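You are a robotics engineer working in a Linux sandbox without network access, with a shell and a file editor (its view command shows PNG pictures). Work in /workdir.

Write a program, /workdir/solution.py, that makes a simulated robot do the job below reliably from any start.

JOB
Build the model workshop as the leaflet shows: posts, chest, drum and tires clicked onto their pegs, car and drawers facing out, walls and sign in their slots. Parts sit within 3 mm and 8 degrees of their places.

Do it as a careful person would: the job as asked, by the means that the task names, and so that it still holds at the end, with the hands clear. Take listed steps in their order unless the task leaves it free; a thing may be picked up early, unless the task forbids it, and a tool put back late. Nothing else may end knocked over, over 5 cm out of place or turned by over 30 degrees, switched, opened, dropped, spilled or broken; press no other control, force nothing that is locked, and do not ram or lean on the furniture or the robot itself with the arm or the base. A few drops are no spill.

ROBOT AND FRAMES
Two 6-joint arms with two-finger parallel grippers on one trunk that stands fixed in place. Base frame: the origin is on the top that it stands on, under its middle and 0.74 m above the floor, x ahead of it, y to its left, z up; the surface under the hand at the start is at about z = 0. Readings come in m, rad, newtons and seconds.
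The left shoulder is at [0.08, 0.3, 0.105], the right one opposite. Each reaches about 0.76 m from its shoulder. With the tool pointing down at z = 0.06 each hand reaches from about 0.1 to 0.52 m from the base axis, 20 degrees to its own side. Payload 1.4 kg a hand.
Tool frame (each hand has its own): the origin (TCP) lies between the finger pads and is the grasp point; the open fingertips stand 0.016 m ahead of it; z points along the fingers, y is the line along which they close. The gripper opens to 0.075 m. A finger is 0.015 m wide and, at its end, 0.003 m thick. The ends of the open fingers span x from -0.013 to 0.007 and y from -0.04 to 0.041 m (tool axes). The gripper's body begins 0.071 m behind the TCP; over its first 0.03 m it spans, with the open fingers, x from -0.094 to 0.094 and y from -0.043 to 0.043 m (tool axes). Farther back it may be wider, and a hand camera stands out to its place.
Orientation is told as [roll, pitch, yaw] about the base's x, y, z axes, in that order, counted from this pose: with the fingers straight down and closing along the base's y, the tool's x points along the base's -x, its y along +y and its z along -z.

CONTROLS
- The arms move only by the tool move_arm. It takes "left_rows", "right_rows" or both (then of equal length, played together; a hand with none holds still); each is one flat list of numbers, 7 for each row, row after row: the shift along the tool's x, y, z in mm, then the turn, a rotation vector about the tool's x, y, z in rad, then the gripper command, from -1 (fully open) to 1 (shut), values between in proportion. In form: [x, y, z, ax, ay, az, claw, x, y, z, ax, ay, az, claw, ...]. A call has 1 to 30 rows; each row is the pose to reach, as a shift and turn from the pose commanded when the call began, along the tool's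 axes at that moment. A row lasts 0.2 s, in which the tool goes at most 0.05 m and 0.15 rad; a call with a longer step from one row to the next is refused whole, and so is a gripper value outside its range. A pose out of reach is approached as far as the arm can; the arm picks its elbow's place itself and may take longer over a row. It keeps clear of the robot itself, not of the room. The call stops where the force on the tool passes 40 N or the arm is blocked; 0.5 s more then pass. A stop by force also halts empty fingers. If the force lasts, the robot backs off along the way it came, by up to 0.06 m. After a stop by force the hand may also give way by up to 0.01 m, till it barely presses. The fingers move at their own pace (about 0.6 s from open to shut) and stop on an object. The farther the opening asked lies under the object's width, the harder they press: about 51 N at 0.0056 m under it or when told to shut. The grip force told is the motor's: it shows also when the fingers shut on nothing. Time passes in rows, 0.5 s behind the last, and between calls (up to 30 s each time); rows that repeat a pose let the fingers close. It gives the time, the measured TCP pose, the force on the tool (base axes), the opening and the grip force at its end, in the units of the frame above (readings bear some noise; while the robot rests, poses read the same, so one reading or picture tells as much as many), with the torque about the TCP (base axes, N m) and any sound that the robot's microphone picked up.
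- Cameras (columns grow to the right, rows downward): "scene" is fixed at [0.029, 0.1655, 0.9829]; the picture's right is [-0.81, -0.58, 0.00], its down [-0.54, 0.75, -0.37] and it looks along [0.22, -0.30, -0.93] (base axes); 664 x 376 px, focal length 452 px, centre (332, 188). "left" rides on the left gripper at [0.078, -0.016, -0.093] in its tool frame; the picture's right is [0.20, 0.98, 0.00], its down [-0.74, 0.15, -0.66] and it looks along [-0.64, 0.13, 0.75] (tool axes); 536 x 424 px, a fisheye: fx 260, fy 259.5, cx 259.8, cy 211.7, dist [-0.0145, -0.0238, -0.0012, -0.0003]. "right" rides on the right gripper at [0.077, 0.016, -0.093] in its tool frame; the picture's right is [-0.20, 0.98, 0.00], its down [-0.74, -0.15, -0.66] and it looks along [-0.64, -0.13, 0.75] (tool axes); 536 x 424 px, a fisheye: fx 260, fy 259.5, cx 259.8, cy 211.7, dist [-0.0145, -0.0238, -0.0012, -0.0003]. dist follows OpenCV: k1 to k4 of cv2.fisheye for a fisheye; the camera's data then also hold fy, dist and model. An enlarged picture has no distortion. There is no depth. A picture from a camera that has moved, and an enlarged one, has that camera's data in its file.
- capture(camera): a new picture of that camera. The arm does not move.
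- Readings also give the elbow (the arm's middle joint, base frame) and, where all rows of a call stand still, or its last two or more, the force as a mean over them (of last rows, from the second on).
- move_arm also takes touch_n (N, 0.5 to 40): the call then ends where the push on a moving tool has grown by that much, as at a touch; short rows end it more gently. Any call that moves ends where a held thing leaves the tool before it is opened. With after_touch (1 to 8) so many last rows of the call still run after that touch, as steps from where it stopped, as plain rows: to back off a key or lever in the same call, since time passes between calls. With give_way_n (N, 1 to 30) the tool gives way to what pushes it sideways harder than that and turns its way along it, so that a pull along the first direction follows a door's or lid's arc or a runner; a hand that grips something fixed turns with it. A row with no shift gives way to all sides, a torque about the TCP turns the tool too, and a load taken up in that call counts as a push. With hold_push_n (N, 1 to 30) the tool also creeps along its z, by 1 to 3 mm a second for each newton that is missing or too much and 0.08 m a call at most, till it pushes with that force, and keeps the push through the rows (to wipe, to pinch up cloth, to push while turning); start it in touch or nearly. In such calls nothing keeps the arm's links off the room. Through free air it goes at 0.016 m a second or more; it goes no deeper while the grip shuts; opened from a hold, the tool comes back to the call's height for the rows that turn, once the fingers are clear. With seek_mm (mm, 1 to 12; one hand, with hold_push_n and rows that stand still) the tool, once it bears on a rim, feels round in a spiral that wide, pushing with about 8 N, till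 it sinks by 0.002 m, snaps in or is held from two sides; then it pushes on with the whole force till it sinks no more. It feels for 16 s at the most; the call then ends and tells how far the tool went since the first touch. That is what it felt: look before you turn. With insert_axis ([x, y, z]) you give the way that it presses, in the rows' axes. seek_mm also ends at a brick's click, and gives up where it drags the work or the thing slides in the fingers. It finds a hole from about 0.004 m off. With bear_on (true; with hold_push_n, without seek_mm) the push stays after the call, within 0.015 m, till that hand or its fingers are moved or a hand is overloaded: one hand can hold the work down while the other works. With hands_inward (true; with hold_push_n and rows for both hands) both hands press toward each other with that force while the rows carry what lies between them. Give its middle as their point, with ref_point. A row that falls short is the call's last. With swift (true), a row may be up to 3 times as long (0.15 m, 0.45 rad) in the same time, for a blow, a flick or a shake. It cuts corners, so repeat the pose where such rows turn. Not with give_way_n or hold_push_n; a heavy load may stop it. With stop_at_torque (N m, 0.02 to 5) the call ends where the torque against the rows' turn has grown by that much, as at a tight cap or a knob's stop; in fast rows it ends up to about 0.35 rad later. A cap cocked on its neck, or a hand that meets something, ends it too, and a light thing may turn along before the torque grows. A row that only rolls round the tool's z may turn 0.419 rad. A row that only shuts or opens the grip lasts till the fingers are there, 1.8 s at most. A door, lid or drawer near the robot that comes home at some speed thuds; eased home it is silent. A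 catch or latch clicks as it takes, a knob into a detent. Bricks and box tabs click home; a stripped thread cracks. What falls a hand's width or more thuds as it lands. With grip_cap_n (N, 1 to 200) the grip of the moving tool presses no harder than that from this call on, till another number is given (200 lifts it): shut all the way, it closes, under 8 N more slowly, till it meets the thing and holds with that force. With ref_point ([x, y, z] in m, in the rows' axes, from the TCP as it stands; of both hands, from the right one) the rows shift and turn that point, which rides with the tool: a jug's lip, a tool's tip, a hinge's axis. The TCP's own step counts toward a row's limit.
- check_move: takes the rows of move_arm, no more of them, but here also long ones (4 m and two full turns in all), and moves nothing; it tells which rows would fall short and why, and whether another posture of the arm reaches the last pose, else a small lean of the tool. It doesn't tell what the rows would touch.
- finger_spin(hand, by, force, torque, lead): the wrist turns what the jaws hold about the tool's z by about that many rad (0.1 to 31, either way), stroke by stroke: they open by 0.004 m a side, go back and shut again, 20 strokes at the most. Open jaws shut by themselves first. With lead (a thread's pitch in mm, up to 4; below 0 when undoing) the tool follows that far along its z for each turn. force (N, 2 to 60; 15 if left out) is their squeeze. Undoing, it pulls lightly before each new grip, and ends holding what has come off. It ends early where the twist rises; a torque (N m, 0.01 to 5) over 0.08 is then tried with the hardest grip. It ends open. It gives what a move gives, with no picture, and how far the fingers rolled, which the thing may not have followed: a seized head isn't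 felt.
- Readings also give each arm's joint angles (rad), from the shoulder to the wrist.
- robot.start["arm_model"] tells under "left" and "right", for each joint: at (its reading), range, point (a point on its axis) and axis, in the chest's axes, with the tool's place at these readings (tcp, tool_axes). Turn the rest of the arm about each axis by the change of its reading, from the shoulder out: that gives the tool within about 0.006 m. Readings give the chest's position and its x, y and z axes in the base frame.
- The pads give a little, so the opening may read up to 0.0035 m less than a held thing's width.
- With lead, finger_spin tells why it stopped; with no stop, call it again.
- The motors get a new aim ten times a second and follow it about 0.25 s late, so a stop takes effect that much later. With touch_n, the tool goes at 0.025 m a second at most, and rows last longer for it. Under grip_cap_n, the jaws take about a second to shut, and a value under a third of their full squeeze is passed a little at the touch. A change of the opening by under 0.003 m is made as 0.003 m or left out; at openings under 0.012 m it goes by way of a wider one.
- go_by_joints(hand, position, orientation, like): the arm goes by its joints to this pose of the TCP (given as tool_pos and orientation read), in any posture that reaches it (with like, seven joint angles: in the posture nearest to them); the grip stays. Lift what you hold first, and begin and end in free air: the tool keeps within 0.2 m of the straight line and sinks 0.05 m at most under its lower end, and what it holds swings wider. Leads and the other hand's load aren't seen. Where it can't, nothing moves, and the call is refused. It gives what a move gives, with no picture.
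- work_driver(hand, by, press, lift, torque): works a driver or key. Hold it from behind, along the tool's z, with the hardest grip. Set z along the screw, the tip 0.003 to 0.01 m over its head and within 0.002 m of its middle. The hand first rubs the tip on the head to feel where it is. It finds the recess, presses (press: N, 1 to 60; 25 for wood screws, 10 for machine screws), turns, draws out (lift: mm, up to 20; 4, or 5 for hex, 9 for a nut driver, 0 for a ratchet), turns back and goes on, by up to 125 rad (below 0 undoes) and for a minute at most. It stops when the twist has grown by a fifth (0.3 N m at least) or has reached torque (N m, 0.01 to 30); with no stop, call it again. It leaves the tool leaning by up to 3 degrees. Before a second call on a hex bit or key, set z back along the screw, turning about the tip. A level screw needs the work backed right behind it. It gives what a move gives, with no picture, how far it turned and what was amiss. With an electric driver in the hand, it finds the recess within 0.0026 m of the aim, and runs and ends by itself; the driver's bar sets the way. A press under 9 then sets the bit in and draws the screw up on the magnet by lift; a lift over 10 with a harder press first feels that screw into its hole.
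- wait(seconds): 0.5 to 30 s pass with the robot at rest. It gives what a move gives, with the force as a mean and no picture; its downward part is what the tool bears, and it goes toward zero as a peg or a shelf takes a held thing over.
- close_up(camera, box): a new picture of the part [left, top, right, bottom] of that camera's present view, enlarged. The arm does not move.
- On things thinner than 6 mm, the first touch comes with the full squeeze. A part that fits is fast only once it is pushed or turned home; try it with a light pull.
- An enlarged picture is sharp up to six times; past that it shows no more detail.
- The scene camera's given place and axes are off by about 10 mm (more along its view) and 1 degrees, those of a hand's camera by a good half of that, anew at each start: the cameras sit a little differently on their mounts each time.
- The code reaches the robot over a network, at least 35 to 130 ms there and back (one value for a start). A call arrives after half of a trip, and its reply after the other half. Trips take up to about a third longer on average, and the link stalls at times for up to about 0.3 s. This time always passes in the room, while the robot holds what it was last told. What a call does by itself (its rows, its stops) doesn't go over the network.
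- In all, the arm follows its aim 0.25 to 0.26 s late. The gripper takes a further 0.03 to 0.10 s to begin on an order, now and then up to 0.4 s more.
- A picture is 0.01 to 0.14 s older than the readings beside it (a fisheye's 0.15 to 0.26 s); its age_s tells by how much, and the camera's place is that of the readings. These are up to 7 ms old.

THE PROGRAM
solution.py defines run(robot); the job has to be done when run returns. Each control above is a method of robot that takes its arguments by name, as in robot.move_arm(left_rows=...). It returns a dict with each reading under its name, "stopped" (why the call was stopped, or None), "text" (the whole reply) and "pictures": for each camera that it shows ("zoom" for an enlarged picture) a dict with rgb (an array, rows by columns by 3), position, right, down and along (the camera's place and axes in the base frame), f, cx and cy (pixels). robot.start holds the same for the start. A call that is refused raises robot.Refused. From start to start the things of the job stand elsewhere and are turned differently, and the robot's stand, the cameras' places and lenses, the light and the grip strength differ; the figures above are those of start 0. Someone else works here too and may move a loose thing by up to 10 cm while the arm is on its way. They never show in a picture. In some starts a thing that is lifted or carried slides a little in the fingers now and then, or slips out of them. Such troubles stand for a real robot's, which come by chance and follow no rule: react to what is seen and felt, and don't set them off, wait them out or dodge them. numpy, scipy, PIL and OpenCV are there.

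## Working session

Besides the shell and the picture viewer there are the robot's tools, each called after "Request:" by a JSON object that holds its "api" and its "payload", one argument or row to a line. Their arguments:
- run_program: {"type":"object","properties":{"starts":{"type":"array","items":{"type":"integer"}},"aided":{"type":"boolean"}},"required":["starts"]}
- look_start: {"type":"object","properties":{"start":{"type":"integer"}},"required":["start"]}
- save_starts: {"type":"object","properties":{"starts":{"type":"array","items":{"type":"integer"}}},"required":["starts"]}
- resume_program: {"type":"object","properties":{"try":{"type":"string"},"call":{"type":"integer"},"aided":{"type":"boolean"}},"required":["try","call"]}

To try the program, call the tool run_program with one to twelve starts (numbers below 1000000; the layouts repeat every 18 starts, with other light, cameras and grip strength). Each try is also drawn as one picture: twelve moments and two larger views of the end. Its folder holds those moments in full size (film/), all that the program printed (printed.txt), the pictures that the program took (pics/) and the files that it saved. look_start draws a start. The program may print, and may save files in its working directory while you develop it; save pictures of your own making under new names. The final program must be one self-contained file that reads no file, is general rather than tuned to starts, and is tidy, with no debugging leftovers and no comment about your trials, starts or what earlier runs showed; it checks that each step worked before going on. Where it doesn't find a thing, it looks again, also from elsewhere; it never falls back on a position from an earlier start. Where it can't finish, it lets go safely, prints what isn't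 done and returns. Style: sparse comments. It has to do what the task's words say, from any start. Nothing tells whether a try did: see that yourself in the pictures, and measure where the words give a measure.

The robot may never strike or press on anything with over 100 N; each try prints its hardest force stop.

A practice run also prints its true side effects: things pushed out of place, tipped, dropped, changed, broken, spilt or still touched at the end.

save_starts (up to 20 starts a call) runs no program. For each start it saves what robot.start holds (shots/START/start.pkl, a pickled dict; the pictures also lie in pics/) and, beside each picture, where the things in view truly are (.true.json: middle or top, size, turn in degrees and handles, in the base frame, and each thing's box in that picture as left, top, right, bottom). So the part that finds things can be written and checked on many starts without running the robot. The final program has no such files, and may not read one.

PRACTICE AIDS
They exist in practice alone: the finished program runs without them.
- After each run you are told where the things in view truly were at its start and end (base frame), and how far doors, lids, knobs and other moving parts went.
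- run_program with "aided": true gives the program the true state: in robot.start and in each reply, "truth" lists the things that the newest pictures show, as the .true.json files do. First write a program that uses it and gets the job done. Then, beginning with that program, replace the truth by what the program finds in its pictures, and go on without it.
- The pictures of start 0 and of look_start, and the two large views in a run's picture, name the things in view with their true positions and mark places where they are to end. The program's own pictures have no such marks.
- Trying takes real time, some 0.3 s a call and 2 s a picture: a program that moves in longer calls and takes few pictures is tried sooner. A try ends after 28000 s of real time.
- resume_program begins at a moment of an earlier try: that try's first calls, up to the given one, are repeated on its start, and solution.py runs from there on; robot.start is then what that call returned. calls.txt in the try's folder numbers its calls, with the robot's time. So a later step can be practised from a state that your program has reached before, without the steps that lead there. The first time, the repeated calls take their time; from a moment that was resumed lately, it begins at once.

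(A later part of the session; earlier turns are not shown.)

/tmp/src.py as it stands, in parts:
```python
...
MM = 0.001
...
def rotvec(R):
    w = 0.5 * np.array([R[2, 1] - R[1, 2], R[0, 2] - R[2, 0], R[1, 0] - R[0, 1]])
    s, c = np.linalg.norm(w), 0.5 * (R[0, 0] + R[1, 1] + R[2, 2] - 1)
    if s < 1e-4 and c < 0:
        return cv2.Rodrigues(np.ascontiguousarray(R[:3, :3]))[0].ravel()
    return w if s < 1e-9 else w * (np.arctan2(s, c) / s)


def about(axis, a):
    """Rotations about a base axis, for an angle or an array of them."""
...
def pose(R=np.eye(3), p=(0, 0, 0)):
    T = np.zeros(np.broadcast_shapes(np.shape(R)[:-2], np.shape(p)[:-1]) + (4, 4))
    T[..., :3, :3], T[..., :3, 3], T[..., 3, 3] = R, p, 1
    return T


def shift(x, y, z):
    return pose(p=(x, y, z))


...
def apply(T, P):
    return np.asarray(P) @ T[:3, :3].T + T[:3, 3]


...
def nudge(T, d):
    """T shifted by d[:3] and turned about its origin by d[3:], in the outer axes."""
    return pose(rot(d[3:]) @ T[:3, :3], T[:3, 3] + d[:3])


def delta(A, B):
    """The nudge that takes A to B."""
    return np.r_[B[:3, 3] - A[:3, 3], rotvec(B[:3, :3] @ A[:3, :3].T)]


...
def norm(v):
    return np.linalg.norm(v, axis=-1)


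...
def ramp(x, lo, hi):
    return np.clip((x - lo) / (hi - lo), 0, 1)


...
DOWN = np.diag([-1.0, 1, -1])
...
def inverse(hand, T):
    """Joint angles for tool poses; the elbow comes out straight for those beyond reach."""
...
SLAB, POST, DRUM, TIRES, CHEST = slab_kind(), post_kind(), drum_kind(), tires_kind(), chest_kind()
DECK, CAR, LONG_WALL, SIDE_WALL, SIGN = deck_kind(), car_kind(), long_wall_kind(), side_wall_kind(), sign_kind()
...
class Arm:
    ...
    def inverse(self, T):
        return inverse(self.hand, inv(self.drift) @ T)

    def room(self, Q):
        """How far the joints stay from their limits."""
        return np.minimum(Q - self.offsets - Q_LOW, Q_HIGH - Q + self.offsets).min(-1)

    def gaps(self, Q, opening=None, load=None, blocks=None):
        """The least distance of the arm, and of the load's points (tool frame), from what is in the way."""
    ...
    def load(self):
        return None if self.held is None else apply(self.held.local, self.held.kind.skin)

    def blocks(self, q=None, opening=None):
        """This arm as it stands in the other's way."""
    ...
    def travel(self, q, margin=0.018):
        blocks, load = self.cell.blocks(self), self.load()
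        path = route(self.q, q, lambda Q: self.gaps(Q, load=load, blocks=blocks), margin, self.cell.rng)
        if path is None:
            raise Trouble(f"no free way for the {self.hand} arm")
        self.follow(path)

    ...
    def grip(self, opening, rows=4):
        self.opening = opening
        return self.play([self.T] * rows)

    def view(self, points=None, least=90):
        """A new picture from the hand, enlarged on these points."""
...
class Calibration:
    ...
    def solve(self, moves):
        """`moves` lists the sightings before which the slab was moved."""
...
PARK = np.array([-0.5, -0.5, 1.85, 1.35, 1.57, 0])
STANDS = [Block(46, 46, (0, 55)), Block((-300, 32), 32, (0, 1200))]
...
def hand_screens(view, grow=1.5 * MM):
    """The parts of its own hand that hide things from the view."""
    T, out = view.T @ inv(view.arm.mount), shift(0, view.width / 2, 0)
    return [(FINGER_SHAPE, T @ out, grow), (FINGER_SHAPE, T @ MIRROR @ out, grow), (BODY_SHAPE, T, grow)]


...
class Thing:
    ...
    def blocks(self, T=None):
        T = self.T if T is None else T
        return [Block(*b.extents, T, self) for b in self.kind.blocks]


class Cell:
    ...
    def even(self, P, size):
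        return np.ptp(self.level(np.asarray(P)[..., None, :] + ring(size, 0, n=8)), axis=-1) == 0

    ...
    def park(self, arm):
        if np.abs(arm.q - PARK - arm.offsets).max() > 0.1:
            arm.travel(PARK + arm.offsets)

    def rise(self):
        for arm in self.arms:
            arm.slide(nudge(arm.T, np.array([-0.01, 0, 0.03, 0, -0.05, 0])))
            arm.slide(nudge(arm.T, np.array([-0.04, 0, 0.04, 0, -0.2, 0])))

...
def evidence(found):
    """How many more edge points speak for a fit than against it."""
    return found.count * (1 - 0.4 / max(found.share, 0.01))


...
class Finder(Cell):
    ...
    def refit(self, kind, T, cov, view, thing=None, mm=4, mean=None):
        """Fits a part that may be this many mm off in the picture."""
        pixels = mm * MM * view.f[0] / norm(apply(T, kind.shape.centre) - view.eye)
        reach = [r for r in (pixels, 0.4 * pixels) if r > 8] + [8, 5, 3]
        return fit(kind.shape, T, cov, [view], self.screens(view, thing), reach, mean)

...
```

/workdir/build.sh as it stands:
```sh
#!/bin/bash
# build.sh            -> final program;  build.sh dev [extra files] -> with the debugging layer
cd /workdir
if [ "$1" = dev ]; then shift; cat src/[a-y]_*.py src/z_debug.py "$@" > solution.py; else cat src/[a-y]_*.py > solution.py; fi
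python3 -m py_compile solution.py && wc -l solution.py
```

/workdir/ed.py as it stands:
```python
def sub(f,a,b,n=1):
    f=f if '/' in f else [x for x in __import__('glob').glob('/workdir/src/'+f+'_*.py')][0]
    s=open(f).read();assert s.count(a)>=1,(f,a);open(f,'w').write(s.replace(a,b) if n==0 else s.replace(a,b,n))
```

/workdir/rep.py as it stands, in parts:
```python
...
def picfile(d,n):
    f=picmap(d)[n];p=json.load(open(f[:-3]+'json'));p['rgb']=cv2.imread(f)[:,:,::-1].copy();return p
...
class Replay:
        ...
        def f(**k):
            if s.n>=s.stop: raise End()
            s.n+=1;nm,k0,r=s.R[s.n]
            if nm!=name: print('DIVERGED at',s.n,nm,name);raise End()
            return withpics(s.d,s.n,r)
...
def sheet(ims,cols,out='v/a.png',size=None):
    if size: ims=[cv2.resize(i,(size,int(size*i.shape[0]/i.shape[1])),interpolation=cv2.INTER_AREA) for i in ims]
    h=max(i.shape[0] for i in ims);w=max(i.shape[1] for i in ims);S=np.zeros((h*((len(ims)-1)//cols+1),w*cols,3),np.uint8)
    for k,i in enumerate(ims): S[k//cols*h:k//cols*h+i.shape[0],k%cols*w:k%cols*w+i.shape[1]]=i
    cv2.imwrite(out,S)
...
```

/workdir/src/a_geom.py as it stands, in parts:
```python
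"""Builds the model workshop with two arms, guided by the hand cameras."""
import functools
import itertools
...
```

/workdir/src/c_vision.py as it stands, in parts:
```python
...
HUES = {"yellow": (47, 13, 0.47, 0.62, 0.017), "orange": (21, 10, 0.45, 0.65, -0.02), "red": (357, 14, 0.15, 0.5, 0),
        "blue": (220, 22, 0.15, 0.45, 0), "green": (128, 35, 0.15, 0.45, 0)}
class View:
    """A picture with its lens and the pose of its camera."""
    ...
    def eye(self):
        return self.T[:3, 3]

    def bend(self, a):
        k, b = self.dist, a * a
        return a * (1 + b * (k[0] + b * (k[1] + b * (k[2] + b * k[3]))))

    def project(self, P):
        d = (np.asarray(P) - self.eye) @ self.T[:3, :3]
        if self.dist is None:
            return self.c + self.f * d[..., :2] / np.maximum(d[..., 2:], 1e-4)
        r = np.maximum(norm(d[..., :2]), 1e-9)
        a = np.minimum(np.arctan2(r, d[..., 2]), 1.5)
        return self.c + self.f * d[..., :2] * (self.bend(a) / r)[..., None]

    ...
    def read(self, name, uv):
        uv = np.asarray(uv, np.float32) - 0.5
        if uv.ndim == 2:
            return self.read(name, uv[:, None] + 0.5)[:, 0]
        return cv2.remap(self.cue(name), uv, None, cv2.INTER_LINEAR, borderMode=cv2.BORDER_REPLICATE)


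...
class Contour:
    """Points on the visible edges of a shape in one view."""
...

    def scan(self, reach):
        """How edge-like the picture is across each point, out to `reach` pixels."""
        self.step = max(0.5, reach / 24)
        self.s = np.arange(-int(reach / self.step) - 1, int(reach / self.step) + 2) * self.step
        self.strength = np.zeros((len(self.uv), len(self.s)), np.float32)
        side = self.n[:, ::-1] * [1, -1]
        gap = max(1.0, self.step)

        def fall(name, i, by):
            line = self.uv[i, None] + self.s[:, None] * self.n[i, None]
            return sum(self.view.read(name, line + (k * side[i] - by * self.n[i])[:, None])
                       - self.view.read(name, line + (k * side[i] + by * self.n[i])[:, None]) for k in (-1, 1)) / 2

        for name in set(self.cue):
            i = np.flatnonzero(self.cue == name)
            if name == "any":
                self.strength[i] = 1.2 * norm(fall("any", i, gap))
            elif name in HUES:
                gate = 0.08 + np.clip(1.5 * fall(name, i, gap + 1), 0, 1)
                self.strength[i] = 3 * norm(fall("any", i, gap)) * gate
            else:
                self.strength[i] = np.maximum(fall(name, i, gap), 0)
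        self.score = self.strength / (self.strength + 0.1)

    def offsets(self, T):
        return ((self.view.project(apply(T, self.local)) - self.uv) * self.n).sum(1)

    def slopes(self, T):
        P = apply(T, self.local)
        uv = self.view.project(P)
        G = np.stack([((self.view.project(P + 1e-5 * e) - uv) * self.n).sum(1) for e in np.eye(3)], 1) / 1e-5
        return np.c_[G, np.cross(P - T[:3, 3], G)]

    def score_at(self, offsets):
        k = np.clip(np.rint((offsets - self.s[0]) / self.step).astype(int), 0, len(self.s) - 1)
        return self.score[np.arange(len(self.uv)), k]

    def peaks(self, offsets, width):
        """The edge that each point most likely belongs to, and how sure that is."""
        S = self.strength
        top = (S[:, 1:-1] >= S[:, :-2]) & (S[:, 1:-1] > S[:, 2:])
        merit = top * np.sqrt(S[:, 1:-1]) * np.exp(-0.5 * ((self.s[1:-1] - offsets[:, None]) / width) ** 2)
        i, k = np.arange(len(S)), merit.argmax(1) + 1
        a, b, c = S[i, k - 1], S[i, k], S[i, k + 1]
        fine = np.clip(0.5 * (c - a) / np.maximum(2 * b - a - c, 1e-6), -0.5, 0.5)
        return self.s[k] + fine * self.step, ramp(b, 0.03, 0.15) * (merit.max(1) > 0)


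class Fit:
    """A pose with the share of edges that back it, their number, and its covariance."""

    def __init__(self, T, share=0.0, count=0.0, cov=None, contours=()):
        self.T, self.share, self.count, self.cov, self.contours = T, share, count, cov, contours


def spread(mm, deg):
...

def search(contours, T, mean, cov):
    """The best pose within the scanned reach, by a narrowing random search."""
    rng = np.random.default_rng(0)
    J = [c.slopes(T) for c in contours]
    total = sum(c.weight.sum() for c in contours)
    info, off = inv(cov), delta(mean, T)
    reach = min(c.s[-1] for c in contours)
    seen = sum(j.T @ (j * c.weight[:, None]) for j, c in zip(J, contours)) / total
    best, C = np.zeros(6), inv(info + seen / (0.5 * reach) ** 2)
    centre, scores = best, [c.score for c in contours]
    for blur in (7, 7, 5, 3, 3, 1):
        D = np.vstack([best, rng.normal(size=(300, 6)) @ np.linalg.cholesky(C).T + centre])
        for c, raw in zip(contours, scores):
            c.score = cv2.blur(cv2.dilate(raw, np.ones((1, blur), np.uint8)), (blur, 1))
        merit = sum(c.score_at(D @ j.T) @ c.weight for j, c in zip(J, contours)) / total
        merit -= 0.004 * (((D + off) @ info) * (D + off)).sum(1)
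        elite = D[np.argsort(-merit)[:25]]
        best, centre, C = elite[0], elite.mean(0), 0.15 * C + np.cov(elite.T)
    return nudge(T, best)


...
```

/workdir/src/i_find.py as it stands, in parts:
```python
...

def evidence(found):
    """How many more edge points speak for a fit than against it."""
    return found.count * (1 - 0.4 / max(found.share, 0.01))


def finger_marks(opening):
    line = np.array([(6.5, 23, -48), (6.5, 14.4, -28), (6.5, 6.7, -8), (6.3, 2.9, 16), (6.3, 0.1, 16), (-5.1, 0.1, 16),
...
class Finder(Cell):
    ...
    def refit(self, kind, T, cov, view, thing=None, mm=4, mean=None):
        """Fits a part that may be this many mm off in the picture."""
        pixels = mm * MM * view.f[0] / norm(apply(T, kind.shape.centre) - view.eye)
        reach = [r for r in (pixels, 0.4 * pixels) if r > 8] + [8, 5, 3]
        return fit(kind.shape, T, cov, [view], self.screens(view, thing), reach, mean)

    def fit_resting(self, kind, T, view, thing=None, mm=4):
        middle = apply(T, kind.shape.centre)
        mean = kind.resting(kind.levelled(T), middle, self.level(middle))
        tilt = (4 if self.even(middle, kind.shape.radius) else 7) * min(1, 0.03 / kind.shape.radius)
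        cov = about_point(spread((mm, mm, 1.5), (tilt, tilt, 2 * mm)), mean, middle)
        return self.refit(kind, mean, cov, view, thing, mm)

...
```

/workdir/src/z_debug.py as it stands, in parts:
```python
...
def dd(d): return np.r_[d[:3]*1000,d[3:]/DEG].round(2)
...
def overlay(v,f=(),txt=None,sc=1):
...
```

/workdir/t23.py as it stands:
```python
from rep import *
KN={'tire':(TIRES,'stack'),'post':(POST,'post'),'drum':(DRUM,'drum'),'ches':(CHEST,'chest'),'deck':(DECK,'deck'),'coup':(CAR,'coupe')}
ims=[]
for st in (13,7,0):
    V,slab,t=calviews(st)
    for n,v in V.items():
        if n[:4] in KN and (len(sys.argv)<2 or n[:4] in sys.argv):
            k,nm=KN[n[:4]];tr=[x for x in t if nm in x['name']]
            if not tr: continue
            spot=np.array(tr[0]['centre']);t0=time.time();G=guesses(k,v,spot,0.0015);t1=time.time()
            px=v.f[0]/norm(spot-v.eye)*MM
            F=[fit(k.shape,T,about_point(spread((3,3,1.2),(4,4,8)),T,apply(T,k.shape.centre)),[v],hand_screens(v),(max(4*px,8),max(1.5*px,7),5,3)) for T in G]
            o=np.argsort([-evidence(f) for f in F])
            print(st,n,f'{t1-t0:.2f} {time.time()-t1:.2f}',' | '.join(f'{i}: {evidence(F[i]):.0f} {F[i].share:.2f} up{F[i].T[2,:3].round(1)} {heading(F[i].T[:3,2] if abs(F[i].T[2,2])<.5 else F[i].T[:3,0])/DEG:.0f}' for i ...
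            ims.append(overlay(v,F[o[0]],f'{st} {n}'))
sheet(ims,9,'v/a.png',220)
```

```bash
cd /workdir && cp src/c_vision.py /tmp/c_old.py && python3 - <<'E'
s=open('src/c_vision.py').read()
i=s.index('def search(contours')
s=s[:i]+'''def search(contours, T, mean, cov, count):
    """The best few poses within the scanned reach, by mean shift from many starts."""
    J, S = np.vstack([c.slopes(T) for c in contours]), np.vstack([c.strength for c in contours])
    w, s, step = np.concatenate([c.weight for c in contours]), contours[0].s, contours[0].step
    peaks = (S == cv2.dilate(S, np.ones((1, 3), np.uint8))) * S ** 2 / (S ** 2 + 0.02)
    info, off, rows = inv(cov), delta(mean, T), np.arange(len(J))
    JJ = (J[:, :, None] * J[:, None]).reshape(-1, 36)
    C = inv(info + (w @ JJ).reshape(6, 6) / w.sum() / (0.4 * s[-1]) ** 2)
    D = np.random.default_rng(0).normal(size=(80, 6)) @ np.linalg.cholesky(C).T
    D[0] = 0
    for width in np.geomspace(s[-1] / 4, max(s[-1] / 14, 1.2), 4):
        K = np.exp(-0.5 * ((s[:, None] - s) / width) ** 2)
        mass = peaks @ K + 1e-9
        goal = (peaks * s) @ K / mass
        for _ in range(4):
            k = np.clip(np.rint((D @ J.T - s[0]) / step).astype(int), 0, len(s) - 1)
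            pull = w * ramp(mass[rows, k], 0.02, 0.8)
            H, g = (pull @ JJ).reshape(-1, 6, 6), (pull * goal[rows, k]) @ J
            D = np.linalg.solve(H + 8 * width ** 2 * info, (g - 8 * width ** 2 * info @ off)[..., None])[..., 0]
    merit, kept = pull.sum(1) - ((D + off) @ info * (D + off)).sum(1), []
    for d in D[np.argsort(-merit)]:
        if len(kept) < count and all(norm(J @ (d - other)) > 1.5 * width * len(J) ** 0.5 for other in kept):
            kept.append(d)
    return [nudge(T, d) for d in kept]


def fit(shape, T, cov, views, blockers=(), reach=(12, 5), mean=None, branches=3):
    """Fits the shape's edges to the views, from T, which is known to within cov."""
    mean, info, r = T if mean is None else mean, inv(cov), reach[0]
    contours = [Contour(shape, T, v, blockers, 7.0 if r > 6 else 4.0) for v in views]
    contours = [c for c in contours if len(c.uv)]
    if sum(len(c.uv) for c in contours) < 8:
        return Fit(T, cov=cov)
    for c in contours:
        c.scan(r)
    if r > 6:
        fits = [fit(shape, start, cov, views, blockers, reach[1:], mean, 1)
                for start in search(contours, T, mean, cov, branches)]
        return max(fits, key=lambda f: f.evidence - delta(mean, f.T) @ info @ delta(mean, f.T))
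    for width in (r, r / 2, r / 3, r / 4, 1.0):
        H, g = info.copy(), -info @ delta(mean, T)
        for c in contours:
            now = c.offsets(T)
            goal, sure = c.peaks(now, max(width, 1.5))
            c.miss = goal - now
            c.backed = sure * ramp(np.abs(c.miss), 2.2, 1.2)
            w = 0.5 * c.weight * sure / (1 + (c.miss / max(width, 1.0)) ** 2) ** 2
            J = c.slopes(T)
            H += J.T @ (J * w[:, None])
            g += J.T @ (w * c.miss)
        T = nudge(T, np.linalg.solve(H, g))
    if len(reach) > 1:
        return fit(shape, T, cov, views, blockers, reach[1:], mean)
    count = sum(c.weight @ c.backed for c in contours)
    return Fit(T, count / sum(c.weight.sum() for c in contours), count, inv(H), contours)
'''
s=s.replace('''        self.T, self.share, self.count, self.cov, self.contours = T, share, count, cov, contours
''','''        self.T, self.share, self.count, self.cov, self.contours = T, share, count, cov, contours
        self.evidence = count * (1 - 0.4 / share) if share > 0 else -50.0
''')
s=s.replace('''        self.score = self.strength / (self.strength + 0.1)
''','')
i=s.index('    def score_at');j=s.index('    def peaks')
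s=s[:i]+s[j:]
s=s.replace('''    """A pose with the share of edges that back it, their number, and its covariance."""''','''    """A pose with the share of edges that back it, their number, their lead over the rest, and its covariance."""''')
open('src/c_vision.py','w').write(s)
from ed import sub
sub('i','''def evidence(found):
    """How many more edge points speak for a fit than against it."""
    return found.count * (1 - 0.4 / max(found.share, 0.01))


''','')
sub('i','evidence(f)','f.evidence');sub('i','evidence(found)','found.evidence')
sub('i','''        tilt = (4 if self.even(middle, kind.shape.radius) else 7) * min(1, 0.03 / kind.shape.radius)
''','''        tilt = 3.5 if kind is POST and mean[2, 2] < 0.5 else 1.0
        tilt += 0 if self.even(middle, kind.shape.radius) else 0.08 / kind.shape.radius
''')
E
sed -i 's/evidence(\(F\[i\]\|f\))/\1.evidence/g' t23.py
cat > bench.py <<'E'
from rep import *
KINDS={k.name:k for k in(SLAB,POST,DRUM,TIRES,CHEST,DECK,CAR,LONG_WALL,SIDE_WALL,SIGN)}
def cases(run):
    a,b=run.split('_');d=f'/workdir/runs/{a.zfill(3)}_start{b}';out=[];V={}
    for c in pickle.load(open(d+'/cases.pkl','rb')):
        c['run']=run;c['d']=d;out.append(c)
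    return out
@functools.lru_cache(6)
def _pic(d,n): return picfile(d,n)
def viewof(c):
    v=View(_pic(c['d'],c['n']),c['cam']);v.width=c['width'];v.arm=type('A',(),dict(mount=c['mount']));return v
def screens(c,v): return hand_screens(v)+[(KINDS[k].shape,T,MM) for k,T in c['others']]
def redo(c,v=None,T=None,cov=None,mean=None,mm=None):
    v=v or viewof(c);k=KINDS[c['kind']];F=Finder.__new__(Finder);F.screens=lambda view,thing:screens(c,view)
    return v,F.refit(k,c['T'] if T is None else T,c['cov'] if cov is None else cov,v,None,mm or c['mm'],c['mean'] if mean is None else mean)
def pxdist(k,v,A,B): return np.sqrt(np.mean(norm(v.project(apply(A,k.shape.points*[k.order>0,k.order>0,1]))-v.project(apply(B,k.shape.points*[k.order>0,k.order>0,1])))**2))
if __name__=='__main__':
    ims=[]
    for a in sys.argv[2:]:
        run,_,ns=a.partition(':');rg=[(int(p.split('-')[0]),int(p.split('-')[-1])) for p in ns.split(',')]
        best={}
        for c in cases(run):
            if any(lo<=c['n']<=hi for lo,hi in rg) and c['share']>=best.get((c['n'],c['kind']),c)['share']: best[c['n'],c['kind']]=c
        for c in best.values():
            t0=time.time();v,f=redo(c);print(run,c['n'],c['kind'],f"{c['share']:.2f}->{f.share:.2f} n{f.count:.0f} {time.time()-t0:.2f}s",dd(delta(c['T'],f.T)),dd(delta(c['found'],f.T)))
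            ims.append(overlay(v,f,f"{run} {c['n']} {f.share:.2f}"))
    n=int(sys.argv[1]);sheet(ims,n,'v/a.png',min(536,1900//n))
E
export OMP_NUM_THREADS=1; python3 bench.py 5 11_0:90-200 11_3:83-151 11_9:78-200;  python3 t23.py post coup tire ches | cut -c1-130
```

```text
11_0 90 post 0.78->0.77 n211 0.14s [ 2.94 -1.65  0.43  2.    2.57 -1.11] [ 0.07 -0.18 -0.03 -1.92  3.8  -0.3 ]
11_0 101 post 0.65->0.58 n113 0.13s [-0.14 -0.44 -0.94  1.15  3.67  0.15] [-3.42  0.59  0.6   1.51  8.63  0.3 ]
11_0 110 post 0.35->0.34 n103 0.15s [-3.12  3.9   1.18  2.09 -2.66  4.03] [ 0.68  0.15 -0.54 -0.28 -0.58 -0.08]
11_3 83 post 0.70->0.72 n240 0.14s [-1.63 -2.35  0.66 -0.64  0.53 -0.93] [-0.05 -0.1  -0.79 -2.95 -4.73  1.03]
11_9 78 post 0.72->0.72 n203 0.10s [-0.24  1.62  0.2  -0.48  2.2  -0.04] [-0.21  1.8   0.85 -4.13 -2.66  1.58]
11_9 89 post 0.62->0.64 n107 0.06s [-0.96 -0.66 -1.03 -0.38  1.53 -0.35] [-0.87 -0.32  1.54 -0.25  1.26 -0.15]
11_9 100 post 0.33->0.47 n150 0.15s [-3.69 -1.19  0.74  1.1  -2.05 -2.09] [-2.15 -1.14 -2.18 -0.45  0.65 -0.55]
13 tire0 0.07 0.59 9: -25 0.26 up[-1. -0. -0.] 156 | 8: -29 0.24 up[-1. -0.  0.] -25 | 1: -30 0.26 up[-1. -0. -0.] 90
13 tire1 0.07 0.54 1: 120 0.79 up[ 0.  -0.1  1. ] 3 | 0: 75 0.73 up[ 0.  0. -1.] 0 | 2: 21 0.49 up[-1.  -0.   0.1] -79
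13 tire2 0.07 0.42 0: 90 0.68 up[ 0. -0.  1.] -2 | 1: 44 0.58 up[ 0.  0. -1.] -2 | 3: -15 0.34 up[-1.  0. -0.] -14
13 tire3 0.06 0.45 0: 99 0.71 up[0. 0. 1.] -3 | 1: 65 0.67 up[ 0.  0. -1.] -3 | 3: -1 0.40 up[-1. -0.  0.] 81
13 tire4 0.06 0.41 7: 100 0.83 up[ 0. -0.  1.] -1 | 6: 25 0.55 up[ 0.  0. -1.] -0 | 8: -6 0.36 up[-1. -0.  0.] 180
13 post0 0.07 0.46 0: 61 0.69 up[-1.   0.  -0.1] -2 | 2: -34 0.13 up[-0. -0.  1.] 4 | 4: -37 0.07 up[-1.  -0.  -0.2] 108
13 post1 0.08 0.65 0: 76 0.67 up[-1.  -0.  -0.2] 2 | 1: -33 0.26 up[-1.  -0.  -0.2] 63 | 4: -45 0.22 up[-1.  -0.  -0.2] 171
13 post2 0.08 0.43 0: 75 0.69 up[-1.  -0.  -0.1] -4 | 1: -28 0.26 up[-1.   0.  -0.2] 163 | 3: -42 0.18 up[-1.   0.  -0.2] -153
13 post3 0.08 0.40 0: 70 0.75 up[-1.   0.1 -0.1] -1 | 1: -16 0.29 up[-1.   0.  -0.1] 175 | 2: -39 0.12 up[-1.  -0.  -0.1] 100
13 post4 0.08 0.40 0: 57 0.70 up[-1.  -0.1 -0.1] -1 | 1: -43 0.14 up[-1.   0.  -0.1] -126 | 4: -43 0.13 up[-1.  -0.  -0.1] 123
13 coupe0 0.07 0.66 1: 218 0.71 up[-0. -0.  1.] 179 | 0: 22 0.43 up[0. 0. 1.] -1 | 7: -179 0.09 up[ 0. -0.  1.] 89
13 coupe1 0.08 0.73 0: 85 0.55 up[-0.  0.  1.] 178 | 7: -69 0.18 up[ 0.1 -0.1  1. ] -96 | 1: -82 0.27 up[ 0.  -0.1  1. ] -3
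13 coupe2 0.08 0.71 0: 169 0.69 up[-0. -0.  1.] 180 | 1: -11 0.38 up[0. 0. 1.] -0 | 4: -156 0.14 up[-0.  0.  1.] 88
13 coupe3 0.08 0.84 1: 149 0.63 up[ 0. -0.  1.] 180 | 7: -90 0.09 up[-0.  -0.1  1. ] 80 | 0: -107 0.24 up[ 0.1 -0.   1. ] -3
13 coupe4 0.09 1.03 1: 166 0.68 up[ 0. -0.  1.] 179 | 0: -93 0.24 up[-0.  0.  1.] -2 | 7: -98 0.16 up[-0.1 -0.   1. ] -100
7 tire0 0.08 0.43 3: -21 0.12 up[-0.  0. -1.] -0 | 9: -24 0.08 up[-1.  0. -0.] -119 | 0: -24 0.10 up[-1.  0. -0.] 152
7 tire1 0.07 0.36 0: 68 0.72 up[-0.  -0.1  1. ] 4 | 1: 41 0.65 up[-0.  0. -1.] -0 | 5: 26 0.63 up[-1.  0.  0.] -178
7 tire2 0.07 0.34 0: 40 0.58 up[-0.  0.  1.] 2 | 1: 9 0.45 up[-0. -0. -1.] 0 | 2: 6 0.45 up[-1. -0. -0.] 10
7 tire3 0.06 0.53 0: -34 0.25 up[-1.  0.  0.] 5 | 6: -62 0.12 up[-1.  0. -0.] -102 | 1: -65 0.19 up[-1. -0. -0.] -177
7 tire4 0.06 0.43 1: 76 0.62 up[ 0. -0.  1.] 3 | 0: 30 0.52 up[ 0.  0. -1.] -0 | 7: -29 0.26 up[-1.  0.  0.] -79
7 chest0 0.30 0.74 2: 91 0.64 up[-0.  -1.  -0.2] -113 | 1: 84 0.62 up[ 0.   1.  -0.2] -113 | 3: 65 0.58 up[ 0.  -1.   0.2] 67
7 chest1 0.38 0.76 2: 182 0.78 up[-0. -1. -0.] -114 | 1: 182 0.78 up[ 0.  1. -0.] -114 | 0: -23 0.36 up[-0.  1.  0.] 65
7 chest2 0.30 0.79 4: -25 0.35 up[0.  1.  0.1] -23 | 7: -25 0.35 up[-0.  -1.   0.1] -23 | 5: -37 0.31 up[-0.   1.  -0.1] 157
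7 chest3 0.32 1.25 2: 83 0.52 up[-0.1 -1.  -0. ] -114 | 1: 82 0.52 up[ 0.1  1.  -0. ] -114 | 0: -15 0.37 up[-0.  1.  0.] 67
7 chest4 0.44 1.18 2: 31 0.48 up[-0.1 -1.   0.1] 75 | 1: 31 0.47 up[0.1 1.  0.1] 75 | 0: -92 0.20 up[-0.1  1.   0.1] -104
7 coupe0 0.07 0.92 1: 272 0.81 up[ 0. -0.  1.] 58 | 0: -7 0.39 up[-0.  0.  1.] -122 | 5: -103 0.07 up[-0. -0.  1.] 14
7 coupe1 0.08 0.85 1: 155 0.75 up[0. 0. 1.] 58 | 0: 11 0.42 up[-0. -0.  1.] -122 | 5: -75 0.11 up[-0.   0.1  1. ] 9
7 coupe2 0.08 0.84 1: -32 0.35 up[ 0. -0.  1.] 59 | 5: -85 0.21 up[-0. -0.  1.] 6 | 4: -92 0.15 up[-0.  0.  1.] 178
7 coupe3 0.05 0.54 1: 112 0.62 up[-0.  0.  1.] 58 | 0: -43 0.29 up[-0. -0.  1.] -124 | 3: -93 0.12 up[-0.  0.  1.] -80
7 coupe4 0.06 0.64 0: -78 0.24 up[0. 0. 1.] -123 | 1: -83 0.25 up[-0.  -0.1  1. ] 56 | 2: -119 0.12 up[-0. -0.  1.] 95
0 post0 0.08 0.52 0: 87 0.76 up[-1.  -0.  -0.2] 12 | 4: -44 0.18 up[-1.  -0.  -0.1] 114 | 5: -66 0.16 up[-1.   0.  -0.1] -174
0 post1 0.07 0.52 0: 129 0.73 up[-1.  -0.1 -0.2] 13 | 5: -58 0.20 up[-1.  0. -0.] -158 | 3: -94 0.11 up[-1.  -0.  -0.1] 151
0 post2 0.06 0.49 0: 89 0.74 up[-1.   0.  -0.2] 13 | 2: -45 0.23 up[-1.   0.  -0.2] 63 | 4: -64 0.12 up[-1.   0.  -0.1] 130
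0 post3 0.07 0.49 0: 44 0.56 up[-1.  0.  0.] -1 | 4: -35 0.24 up[-1.  0. -0.] -179 | 5: -63 0.11 up[-1.  -0.  -0.1] 97
0 post4 0.07 0.49 0: 22 0.47 up[-1.  -0.  -0.1] 12 | 2: -49 0.18 up[-1.   0.  -0.2] 135 | 5: -65 0.12 up[-0. -0.  1.] -0
0 coupe0 0.06 0.69 0: 192 0.73 up[-0.  0.  1.] -7 | 1: 21 0.44 up[-0. -0.  1.] 173 | 7: -171 0.09 up[-0. -0.  1.] 83
0 coupe1 0.06 0.70 1: -33 0.33 up[ 0.1 -0.   1. ] -4 | 0: -85 0.24 up[0.  0.1 1. ] 171 | 3: -153 0.08 up[-0.  0.  1.] -145
0 coupe2 0.06 0.61 7: -57 0.21 up[ 0.  -0.1  1. ] 82 | 1: -78 0.24 up[-0.2  0.   1. ] -6 | 6: -112 0.14 up[ 0. -0.  1.] -110
0 coupe3 0.06 0.78 0: 174 0.65 up[-0.  0.  1.] -7 | 1: 18 0.43 up[ 0. -0.  1.] 173 | 4: -170 0.13 up[-0.1  0.   1. ] 83
0 coupe4 0.07 0.79 0: 156 0.63 up[-0.  0.  1.] -8 | 1: -93 0.24 up[ 0.  -0.1  1. ] 169 | 7: -151 0.10 up[-0.  0.  1.] 84
```

View /workdir/v/a.png

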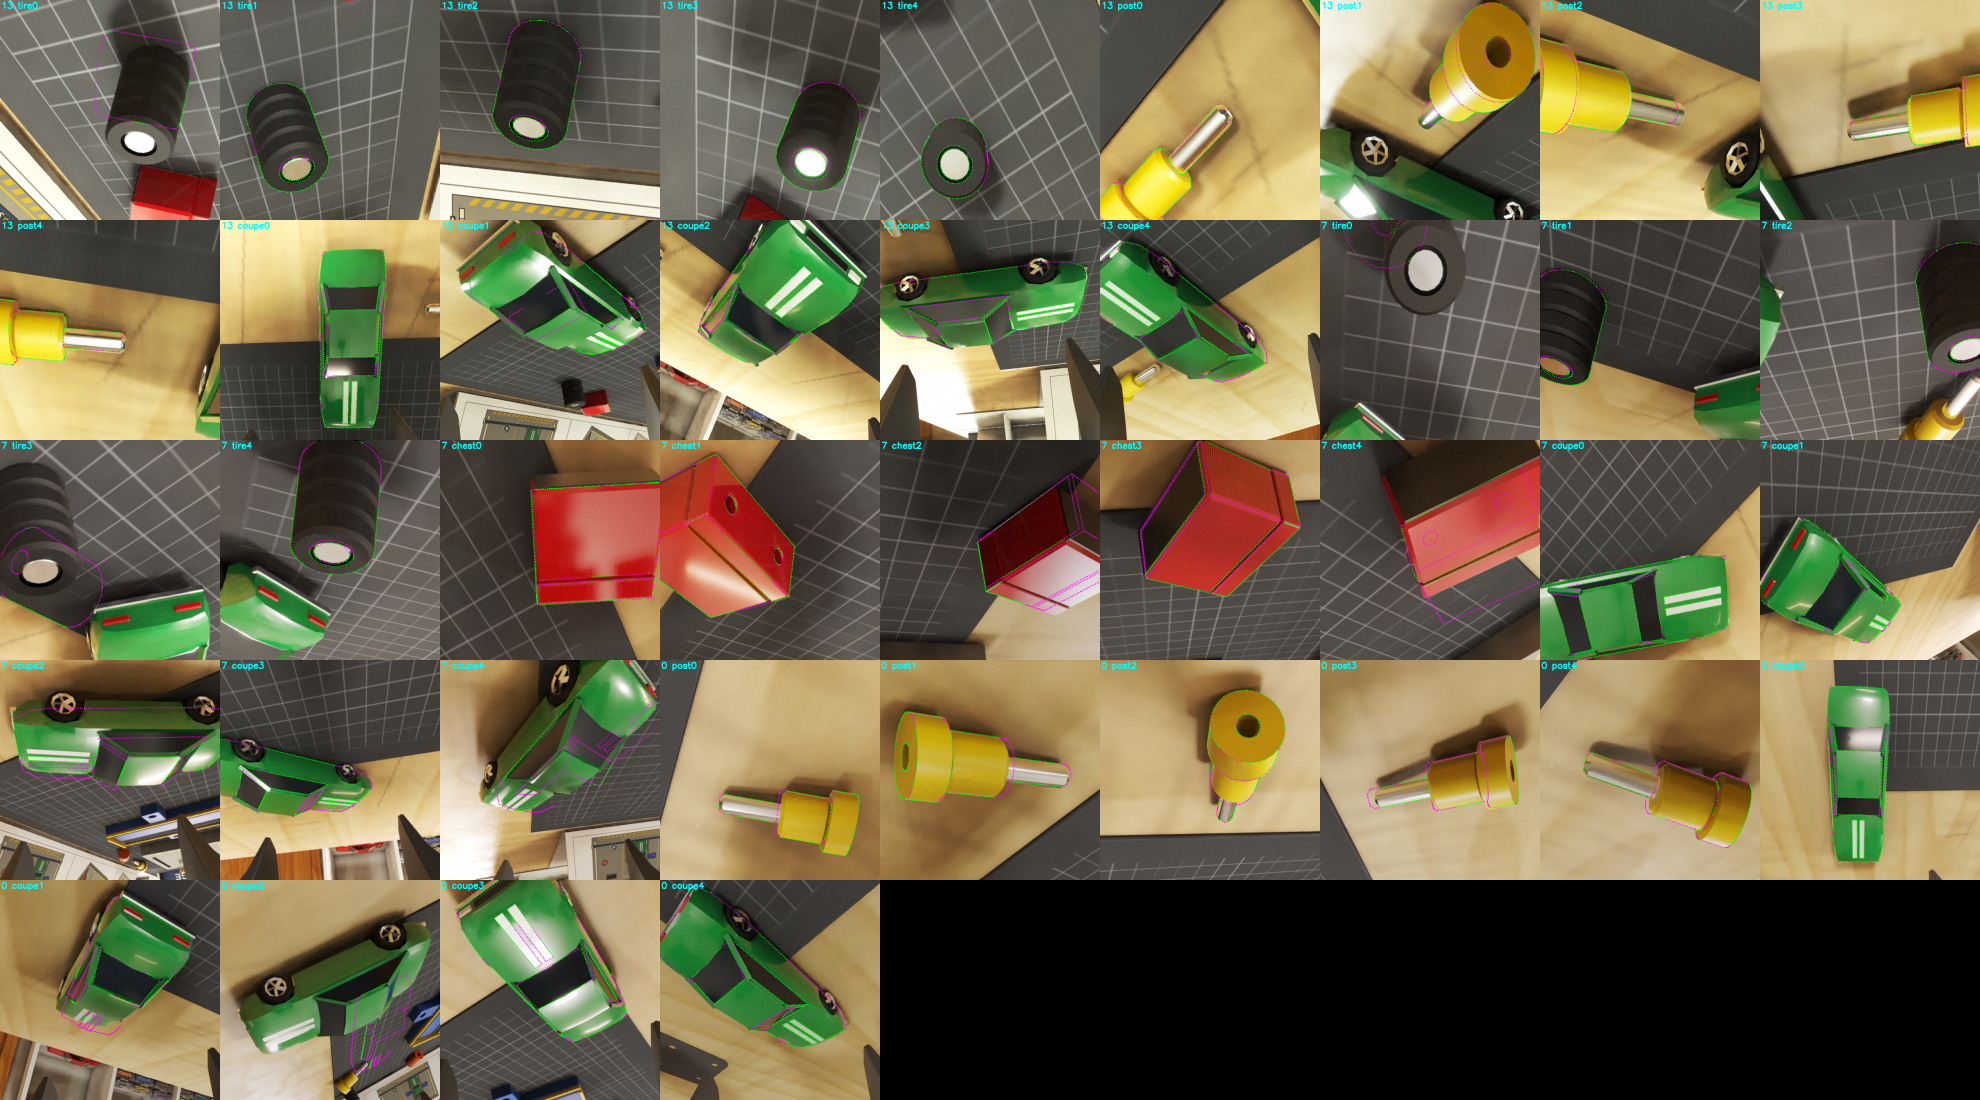

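```bash
cd /workdir && python3 - <<'E'
from ed import sub
s=open('src/c_vision.py').read()
i=s.index('    def scan(self, reach)');j=s.index('    def offsets')
s=s[:i]+'''    def contrast(self, shifts, gap=1.0):
        """How edge-like the picture is at each point, for each of its shifts."""
        out, at = np.zeros(shifts.shape[:2], np.float32), self.uv[:, None] + shifts
        n, side = self.n[:, None], self.n[:, None, ::-1] * [1, -1]

        def fall(name, i, by):
            return sum(self.view.read(name, at[i] + k * side[i] - by * n[i])
                       - self.view.read(name, at[i] + k * side[i] + by * n[i]) for k in (-1, 1)) / 2

        for name in set(self.cue):
            i = np.flatnonzero(self.cue == name)
            if name == "any":
                out[i] = 1.2 * norm(fall("any", i, gap))
            elif name in HUES:
                out[i] = 3 * norm(fall("any", i, gap)) * (0.08 + np.clip(1.5 * fall(name, i, gap + 1), 0, 1))
            else:
                out[i] = np.maximum(fall(name, i, gap), 0)
        return out

    def scan(self, reach):
        self.step = max(0.5, reach / 24)
        self.s = np.arange(-int(reach / self.step) - 1, int(reach / self.step) + 2) * self.step
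        self.strength = self.contrast(self.s[:, None] * self.n[:, None], max(1.0, self.step))

'''+s[j:]
s=s.replace('''    def bend(self, a):''','''    def shrunk(self, by):
        small = copy.copy(self)
        small.size = np.int32(self.size / by)
        small.rgb, small.cues = cv2.resize(self.rgb, small.size, interpolation=cv2.INTER_AREA), {}
        small.f, small.c = np.array([self.f, self.c]) * small.size / self.size
        return small

    def bend(self, a):''')
s=s.replace('''def search(contours''','''def sweep(shape, T, cov, view, blockers, reach, count=3):
    """The shifts of the pose, by up to `reach` pixels, at which its edges meet the picture's best."""
    small = view.shrunk(max(reach / 20, 1))
    contour = Contour(shape, T, small, blockers, max(3.0, small.size[0] / 50))
    if len(contour.uv) < 8:
        return []
    grid = np.stack(np.meshgrid(*[np.linspace(-1, 1, 31)] * 2), -1) * min(reach, 20)
    S = contour.contrast(np.broadcast_to(grid.reshape(-1, 2), (len(contour.uv), 31 * 31, 2)), 1.5)
    merit = cv2.GaussianBlur((contour.weight @ (S / (S + 0.2))).reshape(31, 31), (0, 0), 0.7)
    tops = merit == cv2.dilate(merit, np.ones((5, 5), np.uint8))
    middle = apply(T, contour.local.mean(0))
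    J = (small.project(middle + 1e-5 * np.eye(3)) - small.project(middle)).T / 1e-5
    move = cov[:3, :3] @ J.T @ inv(J @ cov[:3, :3] @ J.T)
    return [shift(*(move @ d)) @ T for d in grid[tops][np.argsort(-merit[tops])[:count]]]


def search(contours''')
s=s.replace('''        fits = [fit(shape, start, cov, views, blockers, reach[1:], mean, 1)
                for start in search(contours, T, mean, cov, branches)]
        return max(fits, key=lambda f: f.evidence - delta(mean, f.T) @ info @ delta(mean, f.T))
''','''        return likeliest([fit(shape, start, cov, views, blockers, reach[1:], mean, 1)
                          for start in search(contours, T, mean, cov, branches)], mean, cov)
''')
s=s.replace('''def fit(shape''','''def likeliest(fits, mean, cov):
    return max(fits, key=lambda f: f.evidence - delta(mean, f.T) @ inv(cov) @ delta(mean, f.T))


def fit(shape''').replace('branches=3','branches=2')
open('src/c_vision.py','w').write(s)
sub('a','import functools','import copy\nimport functools')
sub('i','''        pixels = mm * MM * view.f[0] / norm(apply(T, kind.shape.centre) - view.eye)
        reach = [r for r in (pixels, 0.4 * pixels) if r > 8] + [8, 5, 3]
        return fit(kind.shape, T, cov, [view], self.screens(view, thing), reach, mean)
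''','''        mean, screens = T if mean is None else mean, self.screens(view, thing)
        pixels = MM * view.f[0] / norm(apply(T, kind.shape.centre) - view.eye)
        reach = [r for r in (3 * pixels, 1.2 * pixels) if r > 9] + [8, 4]
        starts = [T] + sweep(kind.shape, T, cov, view, screens, 2.5 * mm * pixels)
        return likeliest([fit(kind.shape, start, cov, [view], screens, reach, mean) for start in starts], mean, cov)
''')
sub('i','''"""Fits a part that may be this many mm off in the picture."""''','''"""Fits a part that is about this many mm off in the picture."""''')
E
export OMP_NUM_THREADS=1; python3 bench.py 5 11_0:90-200 11_3:83-151 11_9:78-200
```

```text
11_0 90 post 0.78->0.77 n212 0.53s [ 2.92 -1.59  0.44  2.23  2.48 -1.1 ] [ 0.05 -0.13 -0.03 -1.68  3.72 -0.29]
11_0 101 post 0.65->0.59 n117 0.35s [-0.17 -0.42 -0.82  1.19  3.68  0.17] [-3.45  0.61  0.72  1.55  8.63  0.33]
11_0 110 post 0.35->0.64 n192 0.33s [-5.44  1.91  0.59  3.1  -2.67 -0.38] [-1.64 -1.84 -1.14  0.8  -0.46 -4.46]
11_3 83 post 0.70->0.73 n242 0.37s [-1.64 -2.35  0.68 -0.49  0.52 -0.94] [-0.06 -0.1  -0.77 -2.81 -4.74  1.01]
11_9 78 post 0.72->0.71 n201 0.32s [-0.23  1.56  0.18 -0.48  1.89  0.09] [-0.2   1.73  0.83 -4.13 -2.96  1.7 ]
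11_9 89 post 0.62->0.65 n108 0.23s [-0.95 -0.65 -1.12 -0.41  1.58 -0.33] [-0.86 -0.31  1.45 -0.29  1.31 -0.12]
11_9 100 post 0.33->0.49 n152 0.40s [-3.54 -1.11  0.68  2.08 -4.01 -1.61] [-2.   -1.06 -2.23  0.5  -1.34 -0.07]
```

View /workdir/v/a.png

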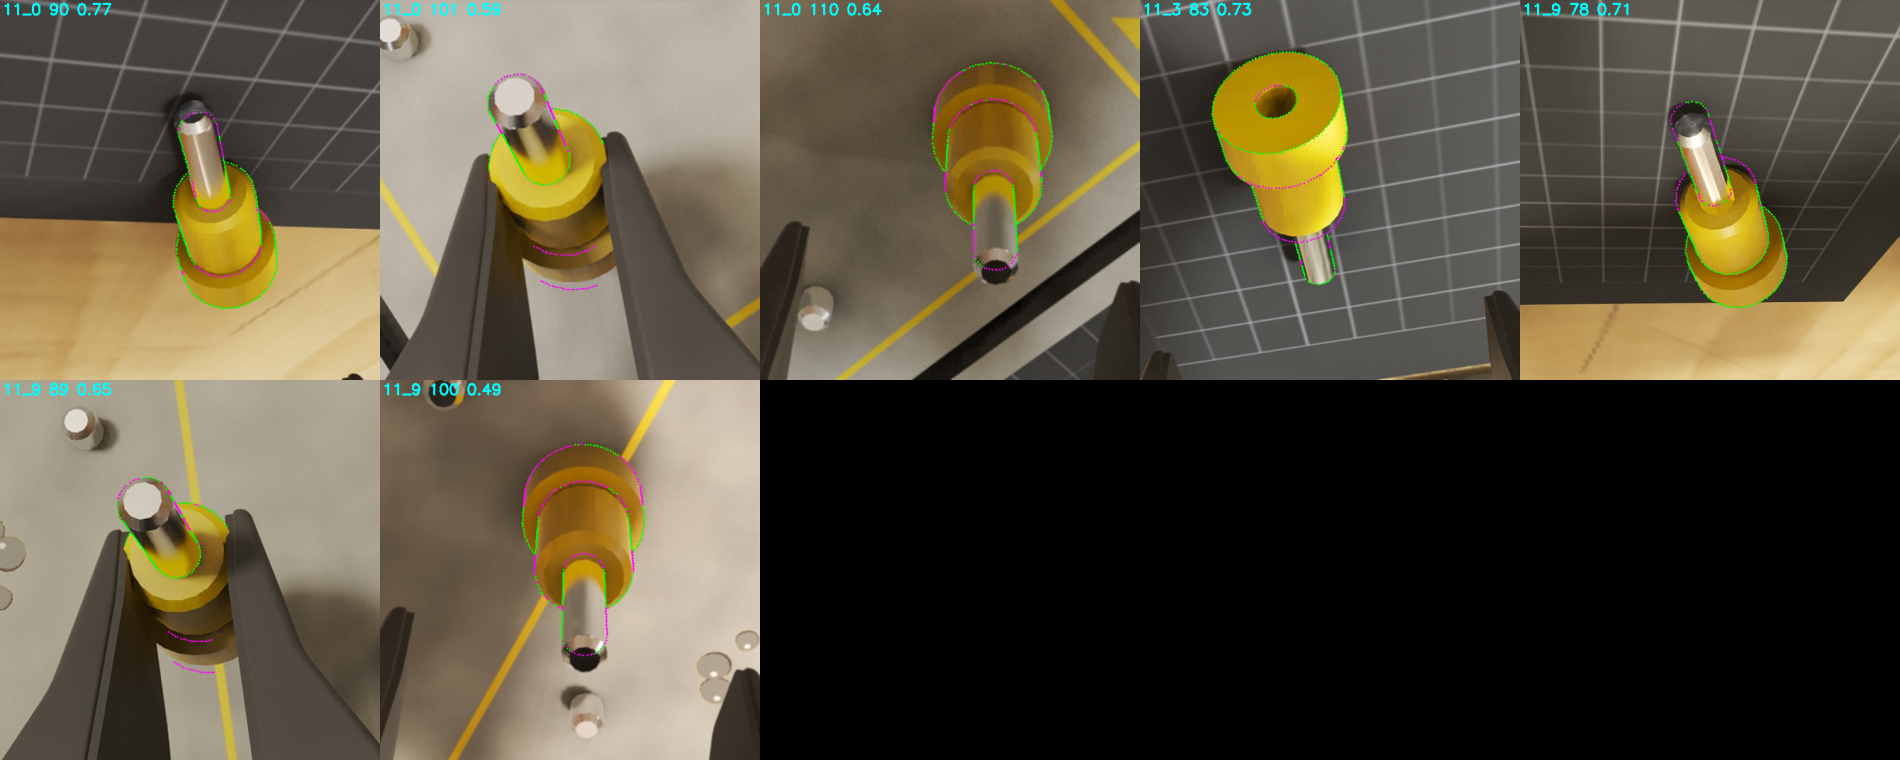

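```bash
cd /workdir && cat > exp/x3.py <<'E'

def run(robot):
    import re
    cell=Cell(robot);cell.rise();left,right=cell.arms;out=[];rng=np.random.default_rng(int(abs(right.T[0,3])*1e7))
    cell.park(left)
    def check(arm,poses):
        rows=[[*(D[:3,3]/MM),*rotvec(D[:3,:3]),0.5] for D in inv(arm.reading)@np.array(poses)]
        return robot.check_move(**{arm.hand+'_rows':[float(v) for v in np.ravel(rows)]})['text']
    right.travel(right.inverse(pose(DOWN,(0.3,-0.2,0.2))));right.grip(0.02)
    t0=_tm.time()
    while len(out)<330:
        R=about(2,rng.uniform(-2.3,2.3))@about(1,rng.uniform(-0.9,0.9))@DOWN
        mode=len(out)%3
        if mode<2: a=pose(R,(rng.uniform(.28,.34),rng.uniform(-.42,-.1),rng.uniform(.01,.12)));b=shift(-0.2,0,0)@a
        else: a=pose(R,(rng.uniform(.22,.26),rng.uniform(-.1,.12),rng.uniform(.01,.15)));b=shift(-0.17,0,0)@a
        P=[nudge(a,delta(a,b)*k) for k in np.linspace(0,1,21)];Q=right.inverse(np.array(P));ok=right.room(Q)>0.03
        n=np.argmin(np.r_[ok,False])
        if n<5: continue
        g=right.gaps(Q[:n],0.02,blocks=STANDS)
        if g[0]<0.035 or g.min()>0.03: continue
        out.append(('stand',np.array(P[:n]),check(right,P[:n]),left.q))
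    print(_tm.time()-t0,out[0][2],out[1][2])
    _pk.dump(out,open('probe.pkl','wb'))
    for rep in range(6):
        right.travel(PARK)
        while True:
            L=pose(about(2,rng.uniform(-2,2))@about(1,rng.uniform(-0.8,0.8))@about(0,rng.uniform(-.5,.5))@DOWN,rng.uniform([.28,-.05,.16],[.4,.08,.22]))
            q=left.inverse(L)
            if left.room(q)>0.1 and left.gaps(q[None])[0]>0.03: break
        left.travel(q);left.grip(0.01);B=left.blocks();n0=len(out)
        for _ in range(3000):
            if len(out)>=n0+30: break
            R=about(2,rng.uniform(-2,2))@about(1,rng.uniform(-0.9,0.9))@about(0,rng.uniform(-.8,.8))@DOWN
            b=pose(R,left.T[:3,3]+rng.uniform(-.04,.04,3));a=shift(0,-0.2,0)@b
            P=[nudge(a,delta(a,b)*k) for k in np.linspace(0,1,26)];Q=right.inverse(np.array(P))
            if right.room(Q).min()<0.03 or right.gaps(Q[:1],0.02,blocks=B)[0]<0.039: continue
            out.append(('hand',np.array(P),check(right,P),left.q))
        _pk.dump(out,open('probe.pkl','wb'))
    print(_tm.time()-t0,out[-1][2],out[-2][2])
E
./build.sh dev exp/x3.py
```

```text
1768 solution.py
```

Request:
{"api": "run_program", "payload": {
  "starts": [3]
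}}

```text
start 3: the program crashed; ended at 10 s after 6 calls; force stops 0; side effects: none; picture: runs/012_start3/film.png
truly, at the start (base frame, m): workshop floor slab middle [0.383, -0.009, 0.013], turned -94.0 degrees; long brick wall middle [0.376, 0.311, 0.051], turned -5.0 degrees; notched brick wall middle [0.372, 0.266, 0.051], turned -5.0 degrees; notched brick wall middle [0.367, 0.221, 0.051], turned -5.0 degrees; workshop sign middle [0.363, 0.176, 0.021], turned -5.0 degrees; lift deck middle [0.324, -0.203, 0.009], turned -100.0 degrees; show coupe middle [0.277, -0.325, 0.015], turned 76.0 degrees; lift post middle [0.188, -0.279, 0.009], turned 24.0 degrees; lift post middle [0.403, -0.294, 0.009], turned -6.0 degrees; tool chest middle [0.225, 0.061, 0.01], turned 156.0 degrees; oil drum middle [0.435, -0.181, 0.01], turned -60.0 degrees; tire stack middle [0.185, -0.101, 0.012], turned -15.0 degrees; dashboard middle [0.395, 0.417, 0.017], turned -95.0 degrees; push bar middle [0.481, 0.424, 0.01], turned -95.0 degrees; windshield middle [0.3, 0.421, 0.015], turned -95.0 degrees; pickup bed middle [0.403, 0.502, 0.014], turned -95.0 degrees
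truly, at the end (base frame, m): workshop floor slab middle [0.383, -0.009, 0.013], turned -94.0 degrees; long brick wall middle [0.376, 0.311, 0.051], turned -5.0 degrees; notched brick wall middle [0.372, 0.266, 0.051], turned -5.0 degrees; notched brick wall middle [0.367, 0.221, 0.051], turned -5.0 degrees; workshop sign middle [0.363, 0.176, 0.021], turned -5.0 degrees; lift deck middle [0.324, -0.203, 0.009], turned -100.0 degrees; show coupe middle [0.277, -0.325, 0.015], turned 76.0 degrees; lift post middle [0.188, -0.279, 0.009], turned 24.0 degrees; lift post middle [0.403, -0.294, 0.009], turned -6.0 degrees; tool chest middle [0.225, 0.061, 0.01], turned 156.0 degrees; oil drum middle [0.435, -0.181, 0.01], turned -60.0 degrees; tire stack middle [0.185, -0.101, 0.012], turned -15.0 degrees; windshield middle [0.3, 0.421, 0.015], turned -95.0 degrees; open cab middle [0.309, 0.51, 0.019], turned -95.0 degrees; dashboard middle [0.395, 0.417, 0.017], turned -95.0 degrees; pickup bed middle [0.403, 0.502, 0.014], turned -95.0 degrees
Traceback (most recent call last):
  File "solution.py", line 1738, in run
    right.travel(right.inverse(pose(DOWN,(0.3,-0.2,0.2))));right.grip(0.02)
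    ~~~~~~~~~~~~^^^^^^^^^^^^^^^^^^^^^^^^^^^^^^^^^^^^^^^^^^
  File "solution.py", line 947, in travel
    self.follow(path)
    ~~~~~~~~~~~^^^^^^
  File "solution.py", line 939, in follow
    raise Trouble(f"the {self.hand} arm was held up on its way")
<run_path>.Trouble: the right arm was held up on its way
```

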